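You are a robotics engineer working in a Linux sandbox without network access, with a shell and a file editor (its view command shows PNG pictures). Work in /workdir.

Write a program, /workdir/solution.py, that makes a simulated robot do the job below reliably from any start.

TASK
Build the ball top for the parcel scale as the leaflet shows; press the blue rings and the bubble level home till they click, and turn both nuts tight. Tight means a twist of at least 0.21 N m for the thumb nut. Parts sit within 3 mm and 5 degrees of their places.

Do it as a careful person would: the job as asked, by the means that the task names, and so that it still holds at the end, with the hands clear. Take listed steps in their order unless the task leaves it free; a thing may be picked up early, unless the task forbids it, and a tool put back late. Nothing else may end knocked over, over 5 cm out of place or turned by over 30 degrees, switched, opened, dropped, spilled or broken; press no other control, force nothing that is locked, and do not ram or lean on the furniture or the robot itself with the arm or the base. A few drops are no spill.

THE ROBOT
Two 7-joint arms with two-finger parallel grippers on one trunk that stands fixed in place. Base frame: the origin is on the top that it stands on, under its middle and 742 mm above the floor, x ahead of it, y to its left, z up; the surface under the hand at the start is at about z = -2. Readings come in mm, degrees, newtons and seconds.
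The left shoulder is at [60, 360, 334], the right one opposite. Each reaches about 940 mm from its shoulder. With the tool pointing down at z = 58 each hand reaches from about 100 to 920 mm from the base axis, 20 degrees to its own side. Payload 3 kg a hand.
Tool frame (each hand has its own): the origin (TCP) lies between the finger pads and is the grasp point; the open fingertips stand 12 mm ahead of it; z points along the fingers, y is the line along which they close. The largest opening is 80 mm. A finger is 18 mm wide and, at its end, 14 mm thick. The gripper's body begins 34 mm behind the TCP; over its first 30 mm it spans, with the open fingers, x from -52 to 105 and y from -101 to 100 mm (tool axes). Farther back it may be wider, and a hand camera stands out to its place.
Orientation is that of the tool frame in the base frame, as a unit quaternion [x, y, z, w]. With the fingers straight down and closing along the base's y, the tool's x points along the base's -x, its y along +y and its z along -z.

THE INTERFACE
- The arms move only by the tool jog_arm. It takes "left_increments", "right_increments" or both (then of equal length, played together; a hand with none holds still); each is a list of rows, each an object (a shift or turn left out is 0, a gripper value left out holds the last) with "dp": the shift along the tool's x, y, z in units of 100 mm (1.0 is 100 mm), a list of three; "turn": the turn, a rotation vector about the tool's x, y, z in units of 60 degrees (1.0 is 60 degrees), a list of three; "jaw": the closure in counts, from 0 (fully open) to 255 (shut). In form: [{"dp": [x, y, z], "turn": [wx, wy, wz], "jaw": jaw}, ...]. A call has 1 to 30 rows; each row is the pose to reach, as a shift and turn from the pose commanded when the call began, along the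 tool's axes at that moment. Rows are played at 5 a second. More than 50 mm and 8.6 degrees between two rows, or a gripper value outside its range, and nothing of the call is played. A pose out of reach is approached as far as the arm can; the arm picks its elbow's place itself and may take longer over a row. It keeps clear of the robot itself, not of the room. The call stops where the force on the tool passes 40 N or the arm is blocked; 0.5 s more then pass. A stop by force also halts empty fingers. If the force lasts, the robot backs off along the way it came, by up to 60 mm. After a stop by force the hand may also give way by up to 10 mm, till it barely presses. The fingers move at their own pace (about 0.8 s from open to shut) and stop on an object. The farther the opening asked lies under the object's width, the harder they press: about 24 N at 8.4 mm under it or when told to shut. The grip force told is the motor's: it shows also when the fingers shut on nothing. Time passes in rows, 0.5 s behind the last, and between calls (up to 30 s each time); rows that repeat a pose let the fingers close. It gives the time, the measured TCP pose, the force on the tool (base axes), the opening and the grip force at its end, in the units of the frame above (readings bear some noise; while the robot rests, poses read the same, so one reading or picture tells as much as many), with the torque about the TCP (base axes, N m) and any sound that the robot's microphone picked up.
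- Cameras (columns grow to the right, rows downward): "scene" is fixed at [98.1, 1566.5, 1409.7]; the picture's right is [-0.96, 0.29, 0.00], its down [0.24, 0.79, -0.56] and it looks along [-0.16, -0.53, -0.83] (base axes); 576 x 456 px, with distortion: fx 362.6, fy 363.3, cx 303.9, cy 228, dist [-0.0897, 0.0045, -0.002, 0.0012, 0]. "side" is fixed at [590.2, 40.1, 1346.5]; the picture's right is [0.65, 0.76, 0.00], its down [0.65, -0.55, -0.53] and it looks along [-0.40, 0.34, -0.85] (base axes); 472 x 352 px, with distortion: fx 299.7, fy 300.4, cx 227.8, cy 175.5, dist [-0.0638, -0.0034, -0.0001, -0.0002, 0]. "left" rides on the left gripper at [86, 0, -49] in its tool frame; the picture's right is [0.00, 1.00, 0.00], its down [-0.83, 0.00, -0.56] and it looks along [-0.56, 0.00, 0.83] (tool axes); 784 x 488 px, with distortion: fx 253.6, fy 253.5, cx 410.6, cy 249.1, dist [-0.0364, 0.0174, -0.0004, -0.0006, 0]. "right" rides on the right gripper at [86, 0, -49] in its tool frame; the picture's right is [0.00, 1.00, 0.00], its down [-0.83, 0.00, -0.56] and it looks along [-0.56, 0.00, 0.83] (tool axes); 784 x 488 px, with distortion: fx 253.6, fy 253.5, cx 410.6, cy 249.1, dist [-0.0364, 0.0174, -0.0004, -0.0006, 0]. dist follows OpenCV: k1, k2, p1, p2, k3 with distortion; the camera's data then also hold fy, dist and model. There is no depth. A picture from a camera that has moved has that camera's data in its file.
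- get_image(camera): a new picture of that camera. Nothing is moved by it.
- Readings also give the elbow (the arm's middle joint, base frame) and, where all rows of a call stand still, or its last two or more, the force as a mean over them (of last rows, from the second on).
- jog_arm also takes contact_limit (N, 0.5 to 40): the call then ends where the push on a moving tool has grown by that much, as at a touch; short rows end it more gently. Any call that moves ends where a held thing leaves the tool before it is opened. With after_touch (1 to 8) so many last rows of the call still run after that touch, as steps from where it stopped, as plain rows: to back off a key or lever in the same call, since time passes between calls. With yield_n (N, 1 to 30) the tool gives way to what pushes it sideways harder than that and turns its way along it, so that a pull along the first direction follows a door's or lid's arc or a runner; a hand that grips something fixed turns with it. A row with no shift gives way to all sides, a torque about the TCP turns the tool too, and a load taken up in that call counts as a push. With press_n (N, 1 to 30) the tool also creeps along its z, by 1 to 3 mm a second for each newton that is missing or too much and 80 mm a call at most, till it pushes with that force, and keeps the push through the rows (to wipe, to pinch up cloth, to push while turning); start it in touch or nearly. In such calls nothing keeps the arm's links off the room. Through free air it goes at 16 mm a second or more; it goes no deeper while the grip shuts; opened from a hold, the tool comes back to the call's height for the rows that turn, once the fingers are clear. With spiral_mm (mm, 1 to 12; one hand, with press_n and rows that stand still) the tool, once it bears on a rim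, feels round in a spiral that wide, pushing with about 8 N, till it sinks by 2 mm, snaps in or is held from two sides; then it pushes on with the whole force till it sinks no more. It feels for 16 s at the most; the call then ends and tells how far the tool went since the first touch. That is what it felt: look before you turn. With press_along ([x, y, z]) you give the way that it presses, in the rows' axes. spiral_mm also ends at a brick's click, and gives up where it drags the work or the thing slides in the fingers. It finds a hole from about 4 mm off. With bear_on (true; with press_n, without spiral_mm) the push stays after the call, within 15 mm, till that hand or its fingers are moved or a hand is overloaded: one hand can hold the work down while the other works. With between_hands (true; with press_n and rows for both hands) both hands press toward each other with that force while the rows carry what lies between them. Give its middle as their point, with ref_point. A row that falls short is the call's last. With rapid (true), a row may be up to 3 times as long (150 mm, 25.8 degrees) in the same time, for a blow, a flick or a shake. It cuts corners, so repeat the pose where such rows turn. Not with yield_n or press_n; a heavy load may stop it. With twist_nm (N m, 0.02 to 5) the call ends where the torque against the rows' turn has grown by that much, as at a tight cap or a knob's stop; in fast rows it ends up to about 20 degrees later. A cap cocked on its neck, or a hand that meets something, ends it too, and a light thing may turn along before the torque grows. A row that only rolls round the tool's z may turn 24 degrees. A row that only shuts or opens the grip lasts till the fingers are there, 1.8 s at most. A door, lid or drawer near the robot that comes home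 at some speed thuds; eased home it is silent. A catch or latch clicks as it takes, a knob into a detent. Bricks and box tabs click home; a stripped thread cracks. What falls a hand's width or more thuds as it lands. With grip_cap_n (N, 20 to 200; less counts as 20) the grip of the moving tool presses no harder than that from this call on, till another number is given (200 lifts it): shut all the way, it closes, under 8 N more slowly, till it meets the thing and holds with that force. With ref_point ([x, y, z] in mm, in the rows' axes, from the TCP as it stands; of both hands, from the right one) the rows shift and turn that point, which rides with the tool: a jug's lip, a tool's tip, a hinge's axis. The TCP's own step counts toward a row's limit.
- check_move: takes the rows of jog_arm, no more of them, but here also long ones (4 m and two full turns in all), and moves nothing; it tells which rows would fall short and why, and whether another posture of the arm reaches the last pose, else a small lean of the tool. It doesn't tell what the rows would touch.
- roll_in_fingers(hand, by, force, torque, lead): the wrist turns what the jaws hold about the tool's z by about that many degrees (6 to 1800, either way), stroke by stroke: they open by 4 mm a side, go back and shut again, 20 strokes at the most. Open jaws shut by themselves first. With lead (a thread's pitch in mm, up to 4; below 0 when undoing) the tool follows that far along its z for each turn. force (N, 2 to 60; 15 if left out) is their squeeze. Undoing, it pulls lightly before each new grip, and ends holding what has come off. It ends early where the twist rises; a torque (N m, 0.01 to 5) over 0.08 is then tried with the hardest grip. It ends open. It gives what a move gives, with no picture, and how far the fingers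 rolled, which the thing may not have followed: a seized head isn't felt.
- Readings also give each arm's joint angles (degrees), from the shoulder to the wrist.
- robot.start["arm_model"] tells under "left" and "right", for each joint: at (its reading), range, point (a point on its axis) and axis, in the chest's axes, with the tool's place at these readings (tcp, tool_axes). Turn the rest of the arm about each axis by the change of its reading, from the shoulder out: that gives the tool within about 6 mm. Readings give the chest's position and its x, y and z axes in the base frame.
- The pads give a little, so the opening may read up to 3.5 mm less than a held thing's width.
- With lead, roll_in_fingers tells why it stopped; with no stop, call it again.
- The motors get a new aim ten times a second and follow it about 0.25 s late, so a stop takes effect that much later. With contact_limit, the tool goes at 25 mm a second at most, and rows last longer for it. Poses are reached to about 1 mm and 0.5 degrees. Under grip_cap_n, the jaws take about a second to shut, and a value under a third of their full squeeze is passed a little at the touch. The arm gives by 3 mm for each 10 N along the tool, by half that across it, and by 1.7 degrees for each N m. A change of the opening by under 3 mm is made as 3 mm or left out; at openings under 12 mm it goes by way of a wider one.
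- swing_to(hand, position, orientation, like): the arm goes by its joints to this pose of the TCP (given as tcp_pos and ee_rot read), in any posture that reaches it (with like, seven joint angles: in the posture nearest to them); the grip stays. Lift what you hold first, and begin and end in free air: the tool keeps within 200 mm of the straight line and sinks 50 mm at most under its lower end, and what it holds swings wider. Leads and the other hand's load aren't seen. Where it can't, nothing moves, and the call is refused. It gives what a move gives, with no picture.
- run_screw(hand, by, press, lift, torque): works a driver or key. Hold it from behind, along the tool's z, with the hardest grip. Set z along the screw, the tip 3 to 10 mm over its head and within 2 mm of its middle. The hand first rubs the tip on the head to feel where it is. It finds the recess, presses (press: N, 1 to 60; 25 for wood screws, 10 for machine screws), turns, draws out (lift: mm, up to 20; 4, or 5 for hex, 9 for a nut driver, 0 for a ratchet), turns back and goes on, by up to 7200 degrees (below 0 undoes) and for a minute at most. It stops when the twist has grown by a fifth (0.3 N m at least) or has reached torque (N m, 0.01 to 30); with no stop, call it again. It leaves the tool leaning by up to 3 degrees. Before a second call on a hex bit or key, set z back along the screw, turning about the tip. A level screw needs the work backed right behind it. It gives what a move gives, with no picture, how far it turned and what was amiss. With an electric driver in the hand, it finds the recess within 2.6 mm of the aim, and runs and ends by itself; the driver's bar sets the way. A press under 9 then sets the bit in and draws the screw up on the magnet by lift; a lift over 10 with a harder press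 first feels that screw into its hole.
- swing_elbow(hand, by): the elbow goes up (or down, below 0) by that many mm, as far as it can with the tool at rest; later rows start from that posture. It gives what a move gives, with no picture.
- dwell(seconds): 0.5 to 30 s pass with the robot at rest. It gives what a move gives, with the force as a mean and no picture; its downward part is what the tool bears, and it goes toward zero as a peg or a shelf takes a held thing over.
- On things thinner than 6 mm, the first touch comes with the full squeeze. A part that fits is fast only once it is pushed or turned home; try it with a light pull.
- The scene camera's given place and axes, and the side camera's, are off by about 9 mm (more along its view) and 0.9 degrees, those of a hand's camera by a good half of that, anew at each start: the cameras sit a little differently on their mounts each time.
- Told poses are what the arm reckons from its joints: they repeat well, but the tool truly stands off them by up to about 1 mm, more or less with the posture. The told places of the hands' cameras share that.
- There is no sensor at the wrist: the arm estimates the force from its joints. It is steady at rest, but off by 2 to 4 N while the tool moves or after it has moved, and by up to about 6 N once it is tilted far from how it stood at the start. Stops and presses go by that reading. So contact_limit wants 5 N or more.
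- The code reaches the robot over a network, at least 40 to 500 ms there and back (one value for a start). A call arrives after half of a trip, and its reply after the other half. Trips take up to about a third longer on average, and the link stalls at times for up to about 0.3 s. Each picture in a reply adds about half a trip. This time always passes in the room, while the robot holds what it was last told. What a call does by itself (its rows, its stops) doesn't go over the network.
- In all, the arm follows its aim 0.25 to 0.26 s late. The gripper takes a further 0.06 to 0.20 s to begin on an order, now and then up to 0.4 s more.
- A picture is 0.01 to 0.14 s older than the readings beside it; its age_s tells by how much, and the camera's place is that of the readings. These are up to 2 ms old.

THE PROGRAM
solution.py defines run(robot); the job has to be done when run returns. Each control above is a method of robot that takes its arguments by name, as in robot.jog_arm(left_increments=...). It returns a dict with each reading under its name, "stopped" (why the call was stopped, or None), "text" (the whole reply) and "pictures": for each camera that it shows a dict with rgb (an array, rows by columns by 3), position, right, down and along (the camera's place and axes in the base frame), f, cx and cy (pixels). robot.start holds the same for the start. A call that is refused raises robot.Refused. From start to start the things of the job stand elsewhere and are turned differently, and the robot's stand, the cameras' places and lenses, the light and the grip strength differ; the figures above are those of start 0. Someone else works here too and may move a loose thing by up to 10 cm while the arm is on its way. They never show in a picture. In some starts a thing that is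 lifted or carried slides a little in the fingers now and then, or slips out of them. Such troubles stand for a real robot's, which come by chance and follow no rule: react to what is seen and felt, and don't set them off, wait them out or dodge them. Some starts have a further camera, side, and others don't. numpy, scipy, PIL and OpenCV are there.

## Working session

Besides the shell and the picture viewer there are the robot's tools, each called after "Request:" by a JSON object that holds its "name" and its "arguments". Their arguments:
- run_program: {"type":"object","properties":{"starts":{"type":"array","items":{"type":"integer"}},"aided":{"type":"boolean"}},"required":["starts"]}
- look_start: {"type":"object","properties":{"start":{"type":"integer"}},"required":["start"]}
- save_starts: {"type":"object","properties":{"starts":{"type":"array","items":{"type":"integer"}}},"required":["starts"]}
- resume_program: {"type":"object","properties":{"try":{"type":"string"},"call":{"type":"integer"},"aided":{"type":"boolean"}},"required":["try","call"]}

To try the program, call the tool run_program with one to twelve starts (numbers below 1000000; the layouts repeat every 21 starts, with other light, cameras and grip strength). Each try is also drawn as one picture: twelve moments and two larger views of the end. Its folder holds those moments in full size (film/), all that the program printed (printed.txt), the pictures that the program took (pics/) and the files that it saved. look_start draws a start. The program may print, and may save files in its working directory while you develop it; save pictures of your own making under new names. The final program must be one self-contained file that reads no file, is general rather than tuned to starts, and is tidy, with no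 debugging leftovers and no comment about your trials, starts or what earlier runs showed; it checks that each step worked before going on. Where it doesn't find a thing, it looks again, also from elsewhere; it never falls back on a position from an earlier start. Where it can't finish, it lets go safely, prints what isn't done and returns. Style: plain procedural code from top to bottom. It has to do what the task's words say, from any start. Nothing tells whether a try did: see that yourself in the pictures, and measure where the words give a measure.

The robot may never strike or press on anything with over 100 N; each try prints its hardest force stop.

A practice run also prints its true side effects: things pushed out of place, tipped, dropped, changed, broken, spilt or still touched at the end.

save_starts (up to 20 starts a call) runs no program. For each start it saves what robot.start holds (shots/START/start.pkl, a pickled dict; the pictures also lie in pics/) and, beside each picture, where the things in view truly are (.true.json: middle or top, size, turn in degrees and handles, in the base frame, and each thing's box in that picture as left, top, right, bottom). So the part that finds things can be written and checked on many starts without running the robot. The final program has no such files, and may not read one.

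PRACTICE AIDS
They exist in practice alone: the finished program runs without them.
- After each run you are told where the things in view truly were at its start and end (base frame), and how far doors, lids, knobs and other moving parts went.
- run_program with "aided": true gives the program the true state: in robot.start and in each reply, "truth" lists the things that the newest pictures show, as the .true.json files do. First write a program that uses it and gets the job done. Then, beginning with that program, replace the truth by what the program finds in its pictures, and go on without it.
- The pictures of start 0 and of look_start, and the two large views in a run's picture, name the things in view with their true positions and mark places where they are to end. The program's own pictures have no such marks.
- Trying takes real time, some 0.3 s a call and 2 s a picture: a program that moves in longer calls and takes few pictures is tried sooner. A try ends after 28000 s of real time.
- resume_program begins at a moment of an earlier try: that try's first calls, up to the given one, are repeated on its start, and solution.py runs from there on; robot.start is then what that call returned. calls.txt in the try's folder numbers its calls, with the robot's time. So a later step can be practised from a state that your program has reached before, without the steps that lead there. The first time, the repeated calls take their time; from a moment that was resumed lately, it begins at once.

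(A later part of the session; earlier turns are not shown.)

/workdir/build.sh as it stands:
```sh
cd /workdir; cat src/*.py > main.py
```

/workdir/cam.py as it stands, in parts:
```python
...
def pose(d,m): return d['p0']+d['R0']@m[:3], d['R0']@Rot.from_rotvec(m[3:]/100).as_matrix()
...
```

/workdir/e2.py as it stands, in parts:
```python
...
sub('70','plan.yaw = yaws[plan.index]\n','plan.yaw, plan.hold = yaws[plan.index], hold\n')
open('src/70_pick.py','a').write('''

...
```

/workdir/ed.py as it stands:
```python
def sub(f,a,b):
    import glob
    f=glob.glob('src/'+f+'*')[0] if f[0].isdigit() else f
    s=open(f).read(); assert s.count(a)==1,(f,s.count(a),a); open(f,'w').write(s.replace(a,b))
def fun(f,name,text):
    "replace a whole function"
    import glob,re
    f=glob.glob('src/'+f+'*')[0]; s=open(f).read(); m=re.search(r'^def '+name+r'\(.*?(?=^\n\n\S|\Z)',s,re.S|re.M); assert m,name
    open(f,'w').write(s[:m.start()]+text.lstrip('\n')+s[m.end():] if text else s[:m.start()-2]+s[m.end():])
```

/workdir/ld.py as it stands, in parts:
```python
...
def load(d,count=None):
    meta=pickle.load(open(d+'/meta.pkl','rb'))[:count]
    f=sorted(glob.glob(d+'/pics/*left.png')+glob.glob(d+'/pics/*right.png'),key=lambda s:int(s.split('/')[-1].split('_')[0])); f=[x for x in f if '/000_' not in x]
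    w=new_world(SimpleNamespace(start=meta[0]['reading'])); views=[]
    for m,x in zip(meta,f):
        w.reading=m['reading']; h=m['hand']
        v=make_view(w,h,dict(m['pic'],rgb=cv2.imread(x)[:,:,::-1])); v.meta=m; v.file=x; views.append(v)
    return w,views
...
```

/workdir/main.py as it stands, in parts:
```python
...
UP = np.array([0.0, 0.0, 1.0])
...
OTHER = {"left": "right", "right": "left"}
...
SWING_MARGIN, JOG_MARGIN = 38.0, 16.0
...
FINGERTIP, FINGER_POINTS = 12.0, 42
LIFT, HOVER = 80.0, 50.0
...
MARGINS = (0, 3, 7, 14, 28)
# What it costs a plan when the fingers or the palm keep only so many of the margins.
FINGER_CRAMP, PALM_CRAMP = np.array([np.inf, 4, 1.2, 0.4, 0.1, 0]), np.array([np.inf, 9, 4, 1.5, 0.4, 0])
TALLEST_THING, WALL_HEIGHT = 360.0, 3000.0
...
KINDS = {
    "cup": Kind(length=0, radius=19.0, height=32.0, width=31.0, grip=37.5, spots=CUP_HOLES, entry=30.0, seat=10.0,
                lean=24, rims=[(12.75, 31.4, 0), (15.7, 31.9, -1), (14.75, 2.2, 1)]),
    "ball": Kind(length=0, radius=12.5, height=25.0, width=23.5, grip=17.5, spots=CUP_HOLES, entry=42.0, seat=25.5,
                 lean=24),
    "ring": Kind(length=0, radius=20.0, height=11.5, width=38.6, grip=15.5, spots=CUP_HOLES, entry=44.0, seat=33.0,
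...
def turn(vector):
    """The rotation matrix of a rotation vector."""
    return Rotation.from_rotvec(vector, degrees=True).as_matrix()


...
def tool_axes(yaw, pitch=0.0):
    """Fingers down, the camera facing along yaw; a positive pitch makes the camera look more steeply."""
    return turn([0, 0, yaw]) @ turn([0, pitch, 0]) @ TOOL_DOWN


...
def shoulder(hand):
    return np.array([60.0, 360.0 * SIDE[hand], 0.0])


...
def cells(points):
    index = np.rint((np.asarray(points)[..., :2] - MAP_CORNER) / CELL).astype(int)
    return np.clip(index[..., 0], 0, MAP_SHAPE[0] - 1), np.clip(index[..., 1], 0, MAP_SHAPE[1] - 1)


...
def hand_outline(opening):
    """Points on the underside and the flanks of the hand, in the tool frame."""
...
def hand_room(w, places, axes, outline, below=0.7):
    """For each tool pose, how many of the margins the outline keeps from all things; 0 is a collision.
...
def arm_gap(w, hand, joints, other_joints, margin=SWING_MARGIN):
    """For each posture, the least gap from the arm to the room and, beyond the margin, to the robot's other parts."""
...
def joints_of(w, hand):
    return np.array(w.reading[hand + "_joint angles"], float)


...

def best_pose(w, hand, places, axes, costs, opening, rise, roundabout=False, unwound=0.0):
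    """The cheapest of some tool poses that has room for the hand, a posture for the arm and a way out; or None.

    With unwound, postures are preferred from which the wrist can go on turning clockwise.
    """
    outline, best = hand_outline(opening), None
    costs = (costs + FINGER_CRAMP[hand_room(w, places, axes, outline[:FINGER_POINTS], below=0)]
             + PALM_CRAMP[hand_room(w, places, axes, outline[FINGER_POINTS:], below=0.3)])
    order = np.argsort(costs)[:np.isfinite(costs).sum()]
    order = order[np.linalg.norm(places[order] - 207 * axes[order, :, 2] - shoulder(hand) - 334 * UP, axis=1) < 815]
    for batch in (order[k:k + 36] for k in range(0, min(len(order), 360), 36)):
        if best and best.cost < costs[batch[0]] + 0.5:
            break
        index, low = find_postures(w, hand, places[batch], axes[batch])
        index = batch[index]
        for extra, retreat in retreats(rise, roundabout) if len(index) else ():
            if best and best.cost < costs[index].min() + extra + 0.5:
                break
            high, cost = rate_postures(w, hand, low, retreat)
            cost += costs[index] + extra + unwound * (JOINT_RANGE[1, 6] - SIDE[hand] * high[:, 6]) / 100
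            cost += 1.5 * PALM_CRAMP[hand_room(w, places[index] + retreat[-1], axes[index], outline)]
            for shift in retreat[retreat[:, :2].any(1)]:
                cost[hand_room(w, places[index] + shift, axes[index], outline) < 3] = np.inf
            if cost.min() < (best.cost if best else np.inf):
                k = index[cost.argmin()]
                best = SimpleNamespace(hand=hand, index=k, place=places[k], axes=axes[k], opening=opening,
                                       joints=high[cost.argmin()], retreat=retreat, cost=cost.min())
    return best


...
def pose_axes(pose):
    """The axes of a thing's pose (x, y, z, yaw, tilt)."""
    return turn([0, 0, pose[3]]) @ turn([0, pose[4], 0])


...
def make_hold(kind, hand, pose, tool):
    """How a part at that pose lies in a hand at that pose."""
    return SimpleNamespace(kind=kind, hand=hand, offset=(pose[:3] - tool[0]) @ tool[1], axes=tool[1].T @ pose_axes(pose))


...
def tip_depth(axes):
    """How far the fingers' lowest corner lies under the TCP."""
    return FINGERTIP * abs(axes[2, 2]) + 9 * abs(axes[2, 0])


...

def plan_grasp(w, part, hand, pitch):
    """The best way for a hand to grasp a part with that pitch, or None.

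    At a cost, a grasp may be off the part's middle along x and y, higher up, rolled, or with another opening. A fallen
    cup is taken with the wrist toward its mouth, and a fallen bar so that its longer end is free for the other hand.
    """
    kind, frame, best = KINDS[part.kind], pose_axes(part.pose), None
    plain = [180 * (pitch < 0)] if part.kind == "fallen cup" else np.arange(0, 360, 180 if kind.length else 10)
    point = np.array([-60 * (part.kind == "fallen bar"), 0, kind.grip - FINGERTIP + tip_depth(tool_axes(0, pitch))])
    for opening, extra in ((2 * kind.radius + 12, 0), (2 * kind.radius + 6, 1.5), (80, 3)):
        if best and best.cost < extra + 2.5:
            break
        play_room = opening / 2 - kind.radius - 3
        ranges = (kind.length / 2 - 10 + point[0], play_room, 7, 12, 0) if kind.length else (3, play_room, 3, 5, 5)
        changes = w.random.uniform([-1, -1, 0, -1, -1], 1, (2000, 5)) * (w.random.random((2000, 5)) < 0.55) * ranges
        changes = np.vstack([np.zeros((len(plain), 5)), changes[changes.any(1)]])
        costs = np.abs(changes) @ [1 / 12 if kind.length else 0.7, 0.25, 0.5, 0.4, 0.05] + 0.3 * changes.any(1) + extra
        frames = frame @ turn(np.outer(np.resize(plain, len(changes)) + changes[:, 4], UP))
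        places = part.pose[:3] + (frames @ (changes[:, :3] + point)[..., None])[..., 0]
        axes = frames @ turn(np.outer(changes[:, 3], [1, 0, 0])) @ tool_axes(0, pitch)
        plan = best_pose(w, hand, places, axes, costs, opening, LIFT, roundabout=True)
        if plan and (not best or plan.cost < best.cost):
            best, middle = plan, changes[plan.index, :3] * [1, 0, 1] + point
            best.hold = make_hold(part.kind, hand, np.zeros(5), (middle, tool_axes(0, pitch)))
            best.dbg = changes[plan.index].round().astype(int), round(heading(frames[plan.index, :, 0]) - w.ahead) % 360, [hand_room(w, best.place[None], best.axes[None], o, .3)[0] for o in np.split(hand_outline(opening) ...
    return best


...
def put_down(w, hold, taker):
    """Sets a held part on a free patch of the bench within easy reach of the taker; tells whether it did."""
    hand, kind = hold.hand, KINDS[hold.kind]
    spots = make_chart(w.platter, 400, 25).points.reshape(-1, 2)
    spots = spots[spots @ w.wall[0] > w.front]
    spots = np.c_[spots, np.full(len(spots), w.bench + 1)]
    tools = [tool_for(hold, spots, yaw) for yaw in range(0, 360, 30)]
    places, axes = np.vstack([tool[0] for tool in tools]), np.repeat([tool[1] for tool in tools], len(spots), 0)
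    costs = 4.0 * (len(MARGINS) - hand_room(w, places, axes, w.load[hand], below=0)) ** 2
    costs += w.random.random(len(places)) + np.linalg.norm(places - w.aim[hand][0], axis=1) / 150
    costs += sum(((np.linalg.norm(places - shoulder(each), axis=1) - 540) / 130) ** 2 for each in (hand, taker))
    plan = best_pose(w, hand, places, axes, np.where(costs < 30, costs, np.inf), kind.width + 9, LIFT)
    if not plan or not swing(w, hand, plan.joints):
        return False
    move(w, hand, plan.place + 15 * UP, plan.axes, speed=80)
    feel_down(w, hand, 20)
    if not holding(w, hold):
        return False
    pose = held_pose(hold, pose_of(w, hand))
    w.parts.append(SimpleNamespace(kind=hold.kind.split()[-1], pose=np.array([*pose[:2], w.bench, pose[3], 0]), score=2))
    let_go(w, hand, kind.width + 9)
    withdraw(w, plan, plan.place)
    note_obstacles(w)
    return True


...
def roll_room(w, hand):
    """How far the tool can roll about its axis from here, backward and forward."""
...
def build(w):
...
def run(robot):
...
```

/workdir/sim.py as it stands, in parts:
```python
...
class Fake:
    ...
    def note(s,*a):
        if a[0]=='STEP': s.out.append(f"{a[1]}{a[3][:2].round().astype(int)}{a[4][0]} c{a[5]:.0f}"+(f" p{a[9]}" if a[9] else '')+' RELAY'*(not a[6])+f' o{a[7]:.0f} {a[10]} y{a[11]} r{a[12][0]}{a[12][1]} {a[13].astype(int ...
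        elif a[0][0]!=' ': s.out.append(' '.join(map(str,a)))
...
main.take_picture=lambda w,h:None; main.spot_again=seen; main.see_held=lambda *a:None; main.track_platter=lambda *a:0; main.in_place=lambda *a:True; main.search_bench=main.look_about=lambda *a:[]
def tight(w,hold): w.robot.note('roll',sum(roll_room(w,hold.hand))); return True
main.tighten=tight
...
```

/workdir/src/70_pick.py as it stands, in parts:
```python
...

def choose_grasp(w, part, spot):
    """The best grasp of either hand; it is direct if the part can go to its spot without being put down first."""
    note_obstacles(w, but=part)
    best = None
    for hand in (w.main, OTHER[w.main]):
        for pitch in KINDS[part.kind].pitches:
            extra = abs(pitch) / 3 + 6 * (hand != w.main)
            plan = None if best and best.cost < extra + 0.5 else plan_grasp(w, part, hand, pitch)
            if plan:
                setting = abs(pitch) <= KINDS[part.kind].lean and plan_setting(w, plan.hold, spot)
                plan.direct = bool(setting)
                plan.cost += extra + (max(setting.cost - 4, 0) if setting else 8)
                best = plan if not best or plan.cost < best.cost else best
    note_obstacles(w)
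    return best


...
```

```bash
cd /workdir && python - <<'E'
from ed import *
sub('20','''    costs = (costs + FINGER_CRAMP[hand_room(w, places, axes, outline[:FINGER_POINTS], below=0)]
             + PALM_CRAMP[hand_room(w, places, axes, outline[FINGER_POINTS:], below=0.3)])
''','''    costs = costs + cramp(w, places, axes, opening)
''')
sub('20','''def best_pose(''','''def cramp(w, places, axes, opening):
    """For each tool pose, what the lack of room round the hand costs."""
    fingers, palm = np.split(hand_outline(opening), [FINGER_POINTS])
    return FINGER_CRAMP[hand_room(w, places, axes, fingers, 0)] + PALM_CRAMP[hand_room(w, places, axes, palm, 0.3)]


def best_pose(''')
fun('70','plan_grasp','''
def plain_grasps(kind, pitch):
    """Grasps as rows of the TCP's x, y and z from the part's base, the hand's roll and its yaw.

    A fallen cup is taken with the wrist toward its mouth, and a fallen bar so that one end is free for the other hand.
    """
    yaws, slides = range(0, 360, 10), [0]
    if kind.endswith("bar"):
        yaws, slides = (0, 180), range(-96, 97 if kind == "bar" else -23, 24)
    if kind == "fallen cup":
        yaws = [180 * (pitch < 0)]
    height = KINDS[kind].grip - FINGERTIP + tip_depth(tool_axes(0, pitch))
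    return np.array([(slide, 0, height, 0, yaw) for slide in slides for yaw in yaws])


def plan_grasp(w, part, hand, pitch):
    """The best way for a hand to grasp a part with that pitch, or None; cramped grasps are varied to gain room."""
    kind, plain, best = KINDS[part.kind], plain_grasps(part.kind, pitch), None
    count, lowest = 3000 // len(plain), np.full(len(plain), np.inf)
    for opening, extra in ((2 * kind.radius + 12, 0), (2 * kind.radius + 6, 1.5), (80, 3)):
        if best and best.cost < extra + 2.5:
            break
        changes = w.random.uniform([-1, -1, 0, -1, -1], 1, (count, 5)) * (w.random.random((count, 5)) < 0.55)
        changes *= (3, opening / 2 - kind.radius - 3) + ((6, 12, 0) if kind.length else (3, 5, 5))
        changes[0] = 0
        grasps = (plain[:, None] + changes).reshape(-1, 5)
        costs = (np.abs(plain[:, :1]) / 12 + np.abs(changes) @ [0.7, 0.25, 0.5, 0.4, 0.05] + extra).ravel()
        frames = pose_axes(part.pose) @ turn(np.outer(grasps[:, 4], UP))
        places = part.pose[:3] + (frames @ grasps[:, :3, None])[..., 0]
        axes = frames @ turn(np.outer(grasps[:, 3], [1, 0, 0])) @ tool_axes(0, pitch)
        totals = (costs + cramp(w, places, axes, opening)).reshape(-1, count)
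        chosen = (totals.argmin(1) + count * np.arange(len(plain)))[totals.min(1) < lowest]
        lowest = np.minimum(lowest, totals.min(1))
        plan = best_pose(w, hand, places[chosen], axes[chosen], costs[chosen], opening, LIFT, roundabout=True)
        if plan and (not best or plan.cost < best.cost):
            best, centred = plan, grasps[chosen[plan.index], :3] * [1, 0, 1]
            best.hold = make_hold(part.kind, hand, np.zeros(5), (centred, tool_axes(0, pitch)))
            best.dbg = grasps[chosen[plan.index]].round().astype(int), 0, [hand_room(w, best.place[None], best.axes[None], o, b)[0] for o, b in zip(np.split(hand_outline(opening), [FINGER_POINTS]), (0, .3))], best.retreat[-1].round()
    return best
''')
sub('70','hand_room(w, places, axes, w.load[hand], below=0)','hand_room(w, places + 2 * UP, axes, w.load[hand], below=0)')
sub('sim.py',' y{a[11]}','')
E
cat > sims.sh <<'E'
#!/bin/bash
# sims.sh run... : dry runs on two processors
sh build.sh; printf 'runs/%s\n' "$@" | OMP_NUM_THREADS=1 OPENBLAS_NUM_THREADS=1 timeout ${TO:-570} xargs -P2 -n1 python sim.py 2>&1 | grep -v " high \|^  *all" | sed 's/  */ /g;s/\([cbrln], \)\{2,\}/. /g;s/\[ /[/g'
E
sh sims.sh 014_start{5,8,9} 025_start{3,12,13} 028_start{1,2}
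```

```text
014_start8 82s . cup[174 249]r c13 p-12 o50 [0 -3 39 0 103] r54 [0 0 80], cup[186 325]l c31 p56 RELAY o50 [0 0 40 0 349] r43 [0 0 160], . ring[13 -164]l c12 p12 o52 [0 0 17 0 300] r55 [80 0 80], . roll 320, n, roll 10 OK
014_start5 82s . ring[103 65]l c9 p-12 o52 [0 0 17 0 185] r44 [0 0 80], r UNFINISHED no ring is in sight and in reach [('ring', array([644., 43.]))]
014_start9 47s . cup[875 578]l c33 p46 RELAY o44 [0 0 42 0 135] r23 [0 0 80], . bar[748 580]l c10 p12 o32 [48 0 24 0 0] r54 [0 0 80], nut[272 291]l c10 o41 [0 0 18 0 210] r45 [57 -57 80], roll 320, nut[627 100]l c17 o80 [0 -8 20 0 24] r41 [0 0 80], roll 320 OK
025_start3 75s . cup[195 369]l c29 p56 RELAY o50 [0 0 40 0 10] r44 [0 0 80], . roll 310, n, roll 290 OK
025_start12 60s . ball[596 535]l c12 p-12 o37 [-2 1 21 0 350] r22 [0 0 80], . roll 310, n, roll 310 OK
025_start13 45s . roll 320, nut[563 -269]r c24 p-12 RELAY o41 [-2 -1 20 1 43] r43 [0 0 160], n, roll 310 OK
028_start1 68s . ring[179 458]l c18 p-12 o52 [0 0 17 0 210] r52 [57 -57 80], ring[197 297]l c19 p-12 o52 [-1 0 17 0 160] r42 [57 57 80], . roll 320, n, roll 310 OK
028_start2 45s . roll 320, nut[528 60]l c13 o80 [0 -9 18 2 244] r52 [0 0 160], roll 310 OK
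```

```bash
cd /workdir && python - <<'E'
from ed import *
fun('20','hand_room','''
def intrusions(w, places, axes, outline, below):
    """For each margin and each tool pose, how many points of the outline come nearer than that to a thing.

    The share below of each margin also counts downward.
    """
    points = places[:, None] + outline @ axes.transpose(0, 2, 1)
    index, height = cells(points), points[..., 2] - w.bench
    return np.array([(height - below * margin <= grown[index]).sum(1) for margin, grown in zip(MARGINS, w.hand_maps)])


def hand_room(w, places, axes, outline, below=0.7):
    """For each tool pose, how many of the margins the outline keeps from all things; 0 is a collision."""
    return (intrusions(w, places, axes, outline, below) == 0).sum(0)
''')
fun('20','cramp','''
def cramp(w, places, axes, opening):
    """For each tool pose, what the lack of room round the hand costs."""
    fingers, palm = np.split(hand_outline(opening), [FINGER_POINTS])
    counts = np.vstack([intrusions(w, places, axes, fingers, 0), intrusions(w, places, axes, palm, 0.3)])
    return (FINGER_CRAMP + PALM_CRAMP) @ ((counts > 0) + counts / 100)
''')
sub('00','''# What it costs a plan when the fingers or the palm keep only so many of the margins.
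FINGER_CRAMP, PALM_CRAMP = np.array([np.inf, 4, 1.2, 0.4, 0.1, 0]), np.array([np.inf, 9, 4, 1.5, 0.4, 0])''','''# What each of the margins costs a plan when the fingers or the palm don't keep it.
COLLISION = 100.0
FINGER_CRAMP, PALM_CRAMP = [COLLISION, 2.8, 0.8, 0.3, 0.1], [COLLISION, 7, 3, 1.1, 0.4]''')
sub('20','np.argsort(costs)[:np.isfinite(costs).sum()]','np.argsort(costs)[:np.sum(costs < COLLISION)]')
sub('20','1.5 * PALM_CRAMP[hand_room(w, places[index] + retreat[-1], axes[index], outline)]','1.5 * cramp(w, places[index] + retreat[-1], axes[index], opening)')
sub('70','''    kind, plain, best = KINDS[part.kind], plain_grasps(part.kind, pitch), None
''','@@@')
s=open('src/70_pick.py').read(); a=s.index('def plan_grasp'); b=s.index('def choose_grasp')
open('src/70_pick.py','w').write(s[:a]+'''def roomiest_grasps(w, part, pitch, opening):
    """Varies each plain grasp bit by bit to gain room; gives the grasps, their tool poses and what the changes cost."""
    kind, plain = KINDS[part.kind], plain_grasps(part.kind, pitch)[:, None]
    most = np.array((3, opening / 2 - kind.radius - 3) + ((6, 12, 0) if kind.length else (3, 5, 8)))
    grasps, count = plain[:, 0], 500 // len(plain)
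    for _ in range(10):
        changes = w.random.normal(0, 0.4, (len(plain), count, 5)) * (w.random.random((len(plain), count, 5)) < 0.4)
        changes[:, 0] = 0
        changes = np.clip(grasps[:, None] - plain + changes * most, -most * [1, 1, 0, 1, 1], most)
        grasps = (plain + changes).reshape(-1, 5)
        costs = (np.abs(plain[..., 0]) / 12 + np.abs(changes) @ [0.7, 0.15, 0.5, 0.4, 0.01]).ravel()
        frames = pose_axes(part.pose) @ turn(np.outer(grasps[:, 4], UP))
        places = part.pose[:3] + (frames @ grasps[:, :3, None])[..., 0]
        axes = frames @ turn(np.outer(grasps[:, 3], [1, 0, 0])) @ tool_axes(0, pitch)
        best = (costs + cramp(w, places, axes, opening)).reshape(-1, count).argmin(1) + count * np.arange(len(plain))
        grasps = grasps[best]
    return grasps, places[best], axes[best], costs[best]


def plan_grasp(w, part, hand, pitch):
    """The best way for a hand to grasp a part with that pitch, or None; other openings are tried where they gain room."""
    radius, best, lowest = KINDS[part.kind].radius, None, COLLISION
    for opening, extra in ((2 * radius + 12, 0), (2 * radius + 6, 1.5), (80, 2)):
        if best and best.cost < extra + 2.5 or np.linalg.norm(part.pose[:3] - shoulder(hand)) > 1000:
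            break
        grasps, places, axes, costs = roomiest_grasps(w, part, pitch, opening)
        totals = costs + extra + cramp(w, places, axes, opening)
        costs, lowest = np.where(totals < lowest, costs + extra, np.inf), np.minimum(lowest, totals)
        plan = best_pose(w, hand, places, axes, costs, opening, LIFT, roundabout=True)
        if plan and (not best or plan.cost < best.cost):
            best, centred = plan, grasps[plan.index, :3] * [1, 0, 1]
            best.hold = make_hold(part.kind, hand, np.zeros(5), (centred, tool_axes(0, pitch)))
            best.dbg = grasps[plan.index].round().astype(int), 0, [hand_room(w, best.place[None], best.axes[None], o, b)[0] for o, b in zip(np.split(hand_outline(opening), [FINGER_POINTS]), (0, .3))], best.retreat[-1].round()
    return best


'''+s[b:])
sub('sim.py',"w.robot.note('roll',sum(roll_room(w,hold.hand)));","r=sum(roll_room(w,hold.hand)); q=joints_of(w,hold.hand); r<250 and w.robot.note('roll',r,q.round(),arm_gap(w,hold.hand,q,joints_of(w,OTHER[hold.hand]),JOG_MARGIN));")
E
sh sims.sh 014_start{5,8,9,5,8} 028_start{2,11} 029_start0
```

```text
014_start8 81s . cup[174 249]r c12 p-12 o50 [-1 0 39 0 101] r54 [0 0 80], cup[186 325]l c31 p56 RELAY o50 [0 0 40 0 349] r43 [0 0 160], . ring[13 -164]l c11 p12 o52 [0 0 17 0 300] r55 [80 0 80], . roll 10 [79. 8. 0. 162. -0. 10. 47.] [17.15] OK
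014_start5 93s . r UNFINISHED no ring is in sight and in reach [('ring', array([644., 43.]))]
014_start9 58s . cup[875 578]l c37 p46 RELAY o50 [0 -2 40 5 142] r22 [0 0 280], . nut[272 291]l c10 o41 [0 0 18 0 220] r45 [57 -57 80], nut[627 100]l c13 o80 [0 22 18 0 206] r52 [0 0 80], NOWAY left [-15. 23. -0. 120. 0. 37. 6.] [19. 35. 7. 106. -7. 39. -123.], FAILED, nut[627 100]l c32 o80 [3 -20 18 0 281] r51 [0 0 280] OK
014_start5 100s . r UNFINISHED no ring is in sight and in reach [('ring', array([644., 43.]))]
014_start8 89s . cup[174 249]r c12 p-12 o50 [-1 0 39 0 101] r54 [0 0 80], cup[186 325]l c31 p56 RELAY o50 [0 0 40 0 349] r43 [0 0 160], . ring[13 -164]l c11 p12 o52 [0 0 17 0 300] r55 [80 0 80], . roll 10 [79. 8. 0. 162. -0. 10. 47.] [17.15] OK
028_start2 44s . n OK
029_start0 34s . bar[653 850]l c10 o80 [0 -26 22 2 180] r43 [0 0 80], n, n OK
028_start11 42s . ball[591 101]l c14 o80 [0 -24 18 0 274] r42 [0 0 280], . n OK
```

```bash
cd /workdir && ls && wc -l src/*.py
```

```text
__pycache__
at.sh
balls.pkl
build.sh
cam.py
dev.py
e1.py
e2.py
ed.py
ld.py
lg.sh
log.py
main.py
mk.py
mont.py
pics
resume.txt
runs
s1.txt
s2.txt
shots
sim.py
sims.sh
sm.py
sol_dev.py
solution.py
src
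src_bak1
src_bak2
start0
t1.py
t10.py
t11.py
t12.py
t13.py
t14.py
t15.py
t16.py
t17.py
t18.py
t2.py
t20.py
t21.py
t22.py
t23.py
t24.py
t25.py
t26.py
t3.py
t30.py
t31.py
t32.py
t33.py
t34.py
t35.py
t36.py
t37.py
t38.py
t39.py
t4.py
t40.py
t41.py
t42.py
t43.py
t44.py
t45.py
t46.py
t47.py
t48.py
t49.py
t5.py
t50.py
t6.py
t7.py
t8.py
t9.py
tr.py
v
  104 src/00_head.py
   75 src/10_geometry.py
  235 src/20_planning.py
  110 src/30_motion.py
  279 src/40_camera.py
   58 src/50_platter.py
  162 src/55_room.py
  212 src/60_parts.py
  300 src/70_pick.py
  236 src/80_place.py
  142 src/90_run.py
 1913 total
```

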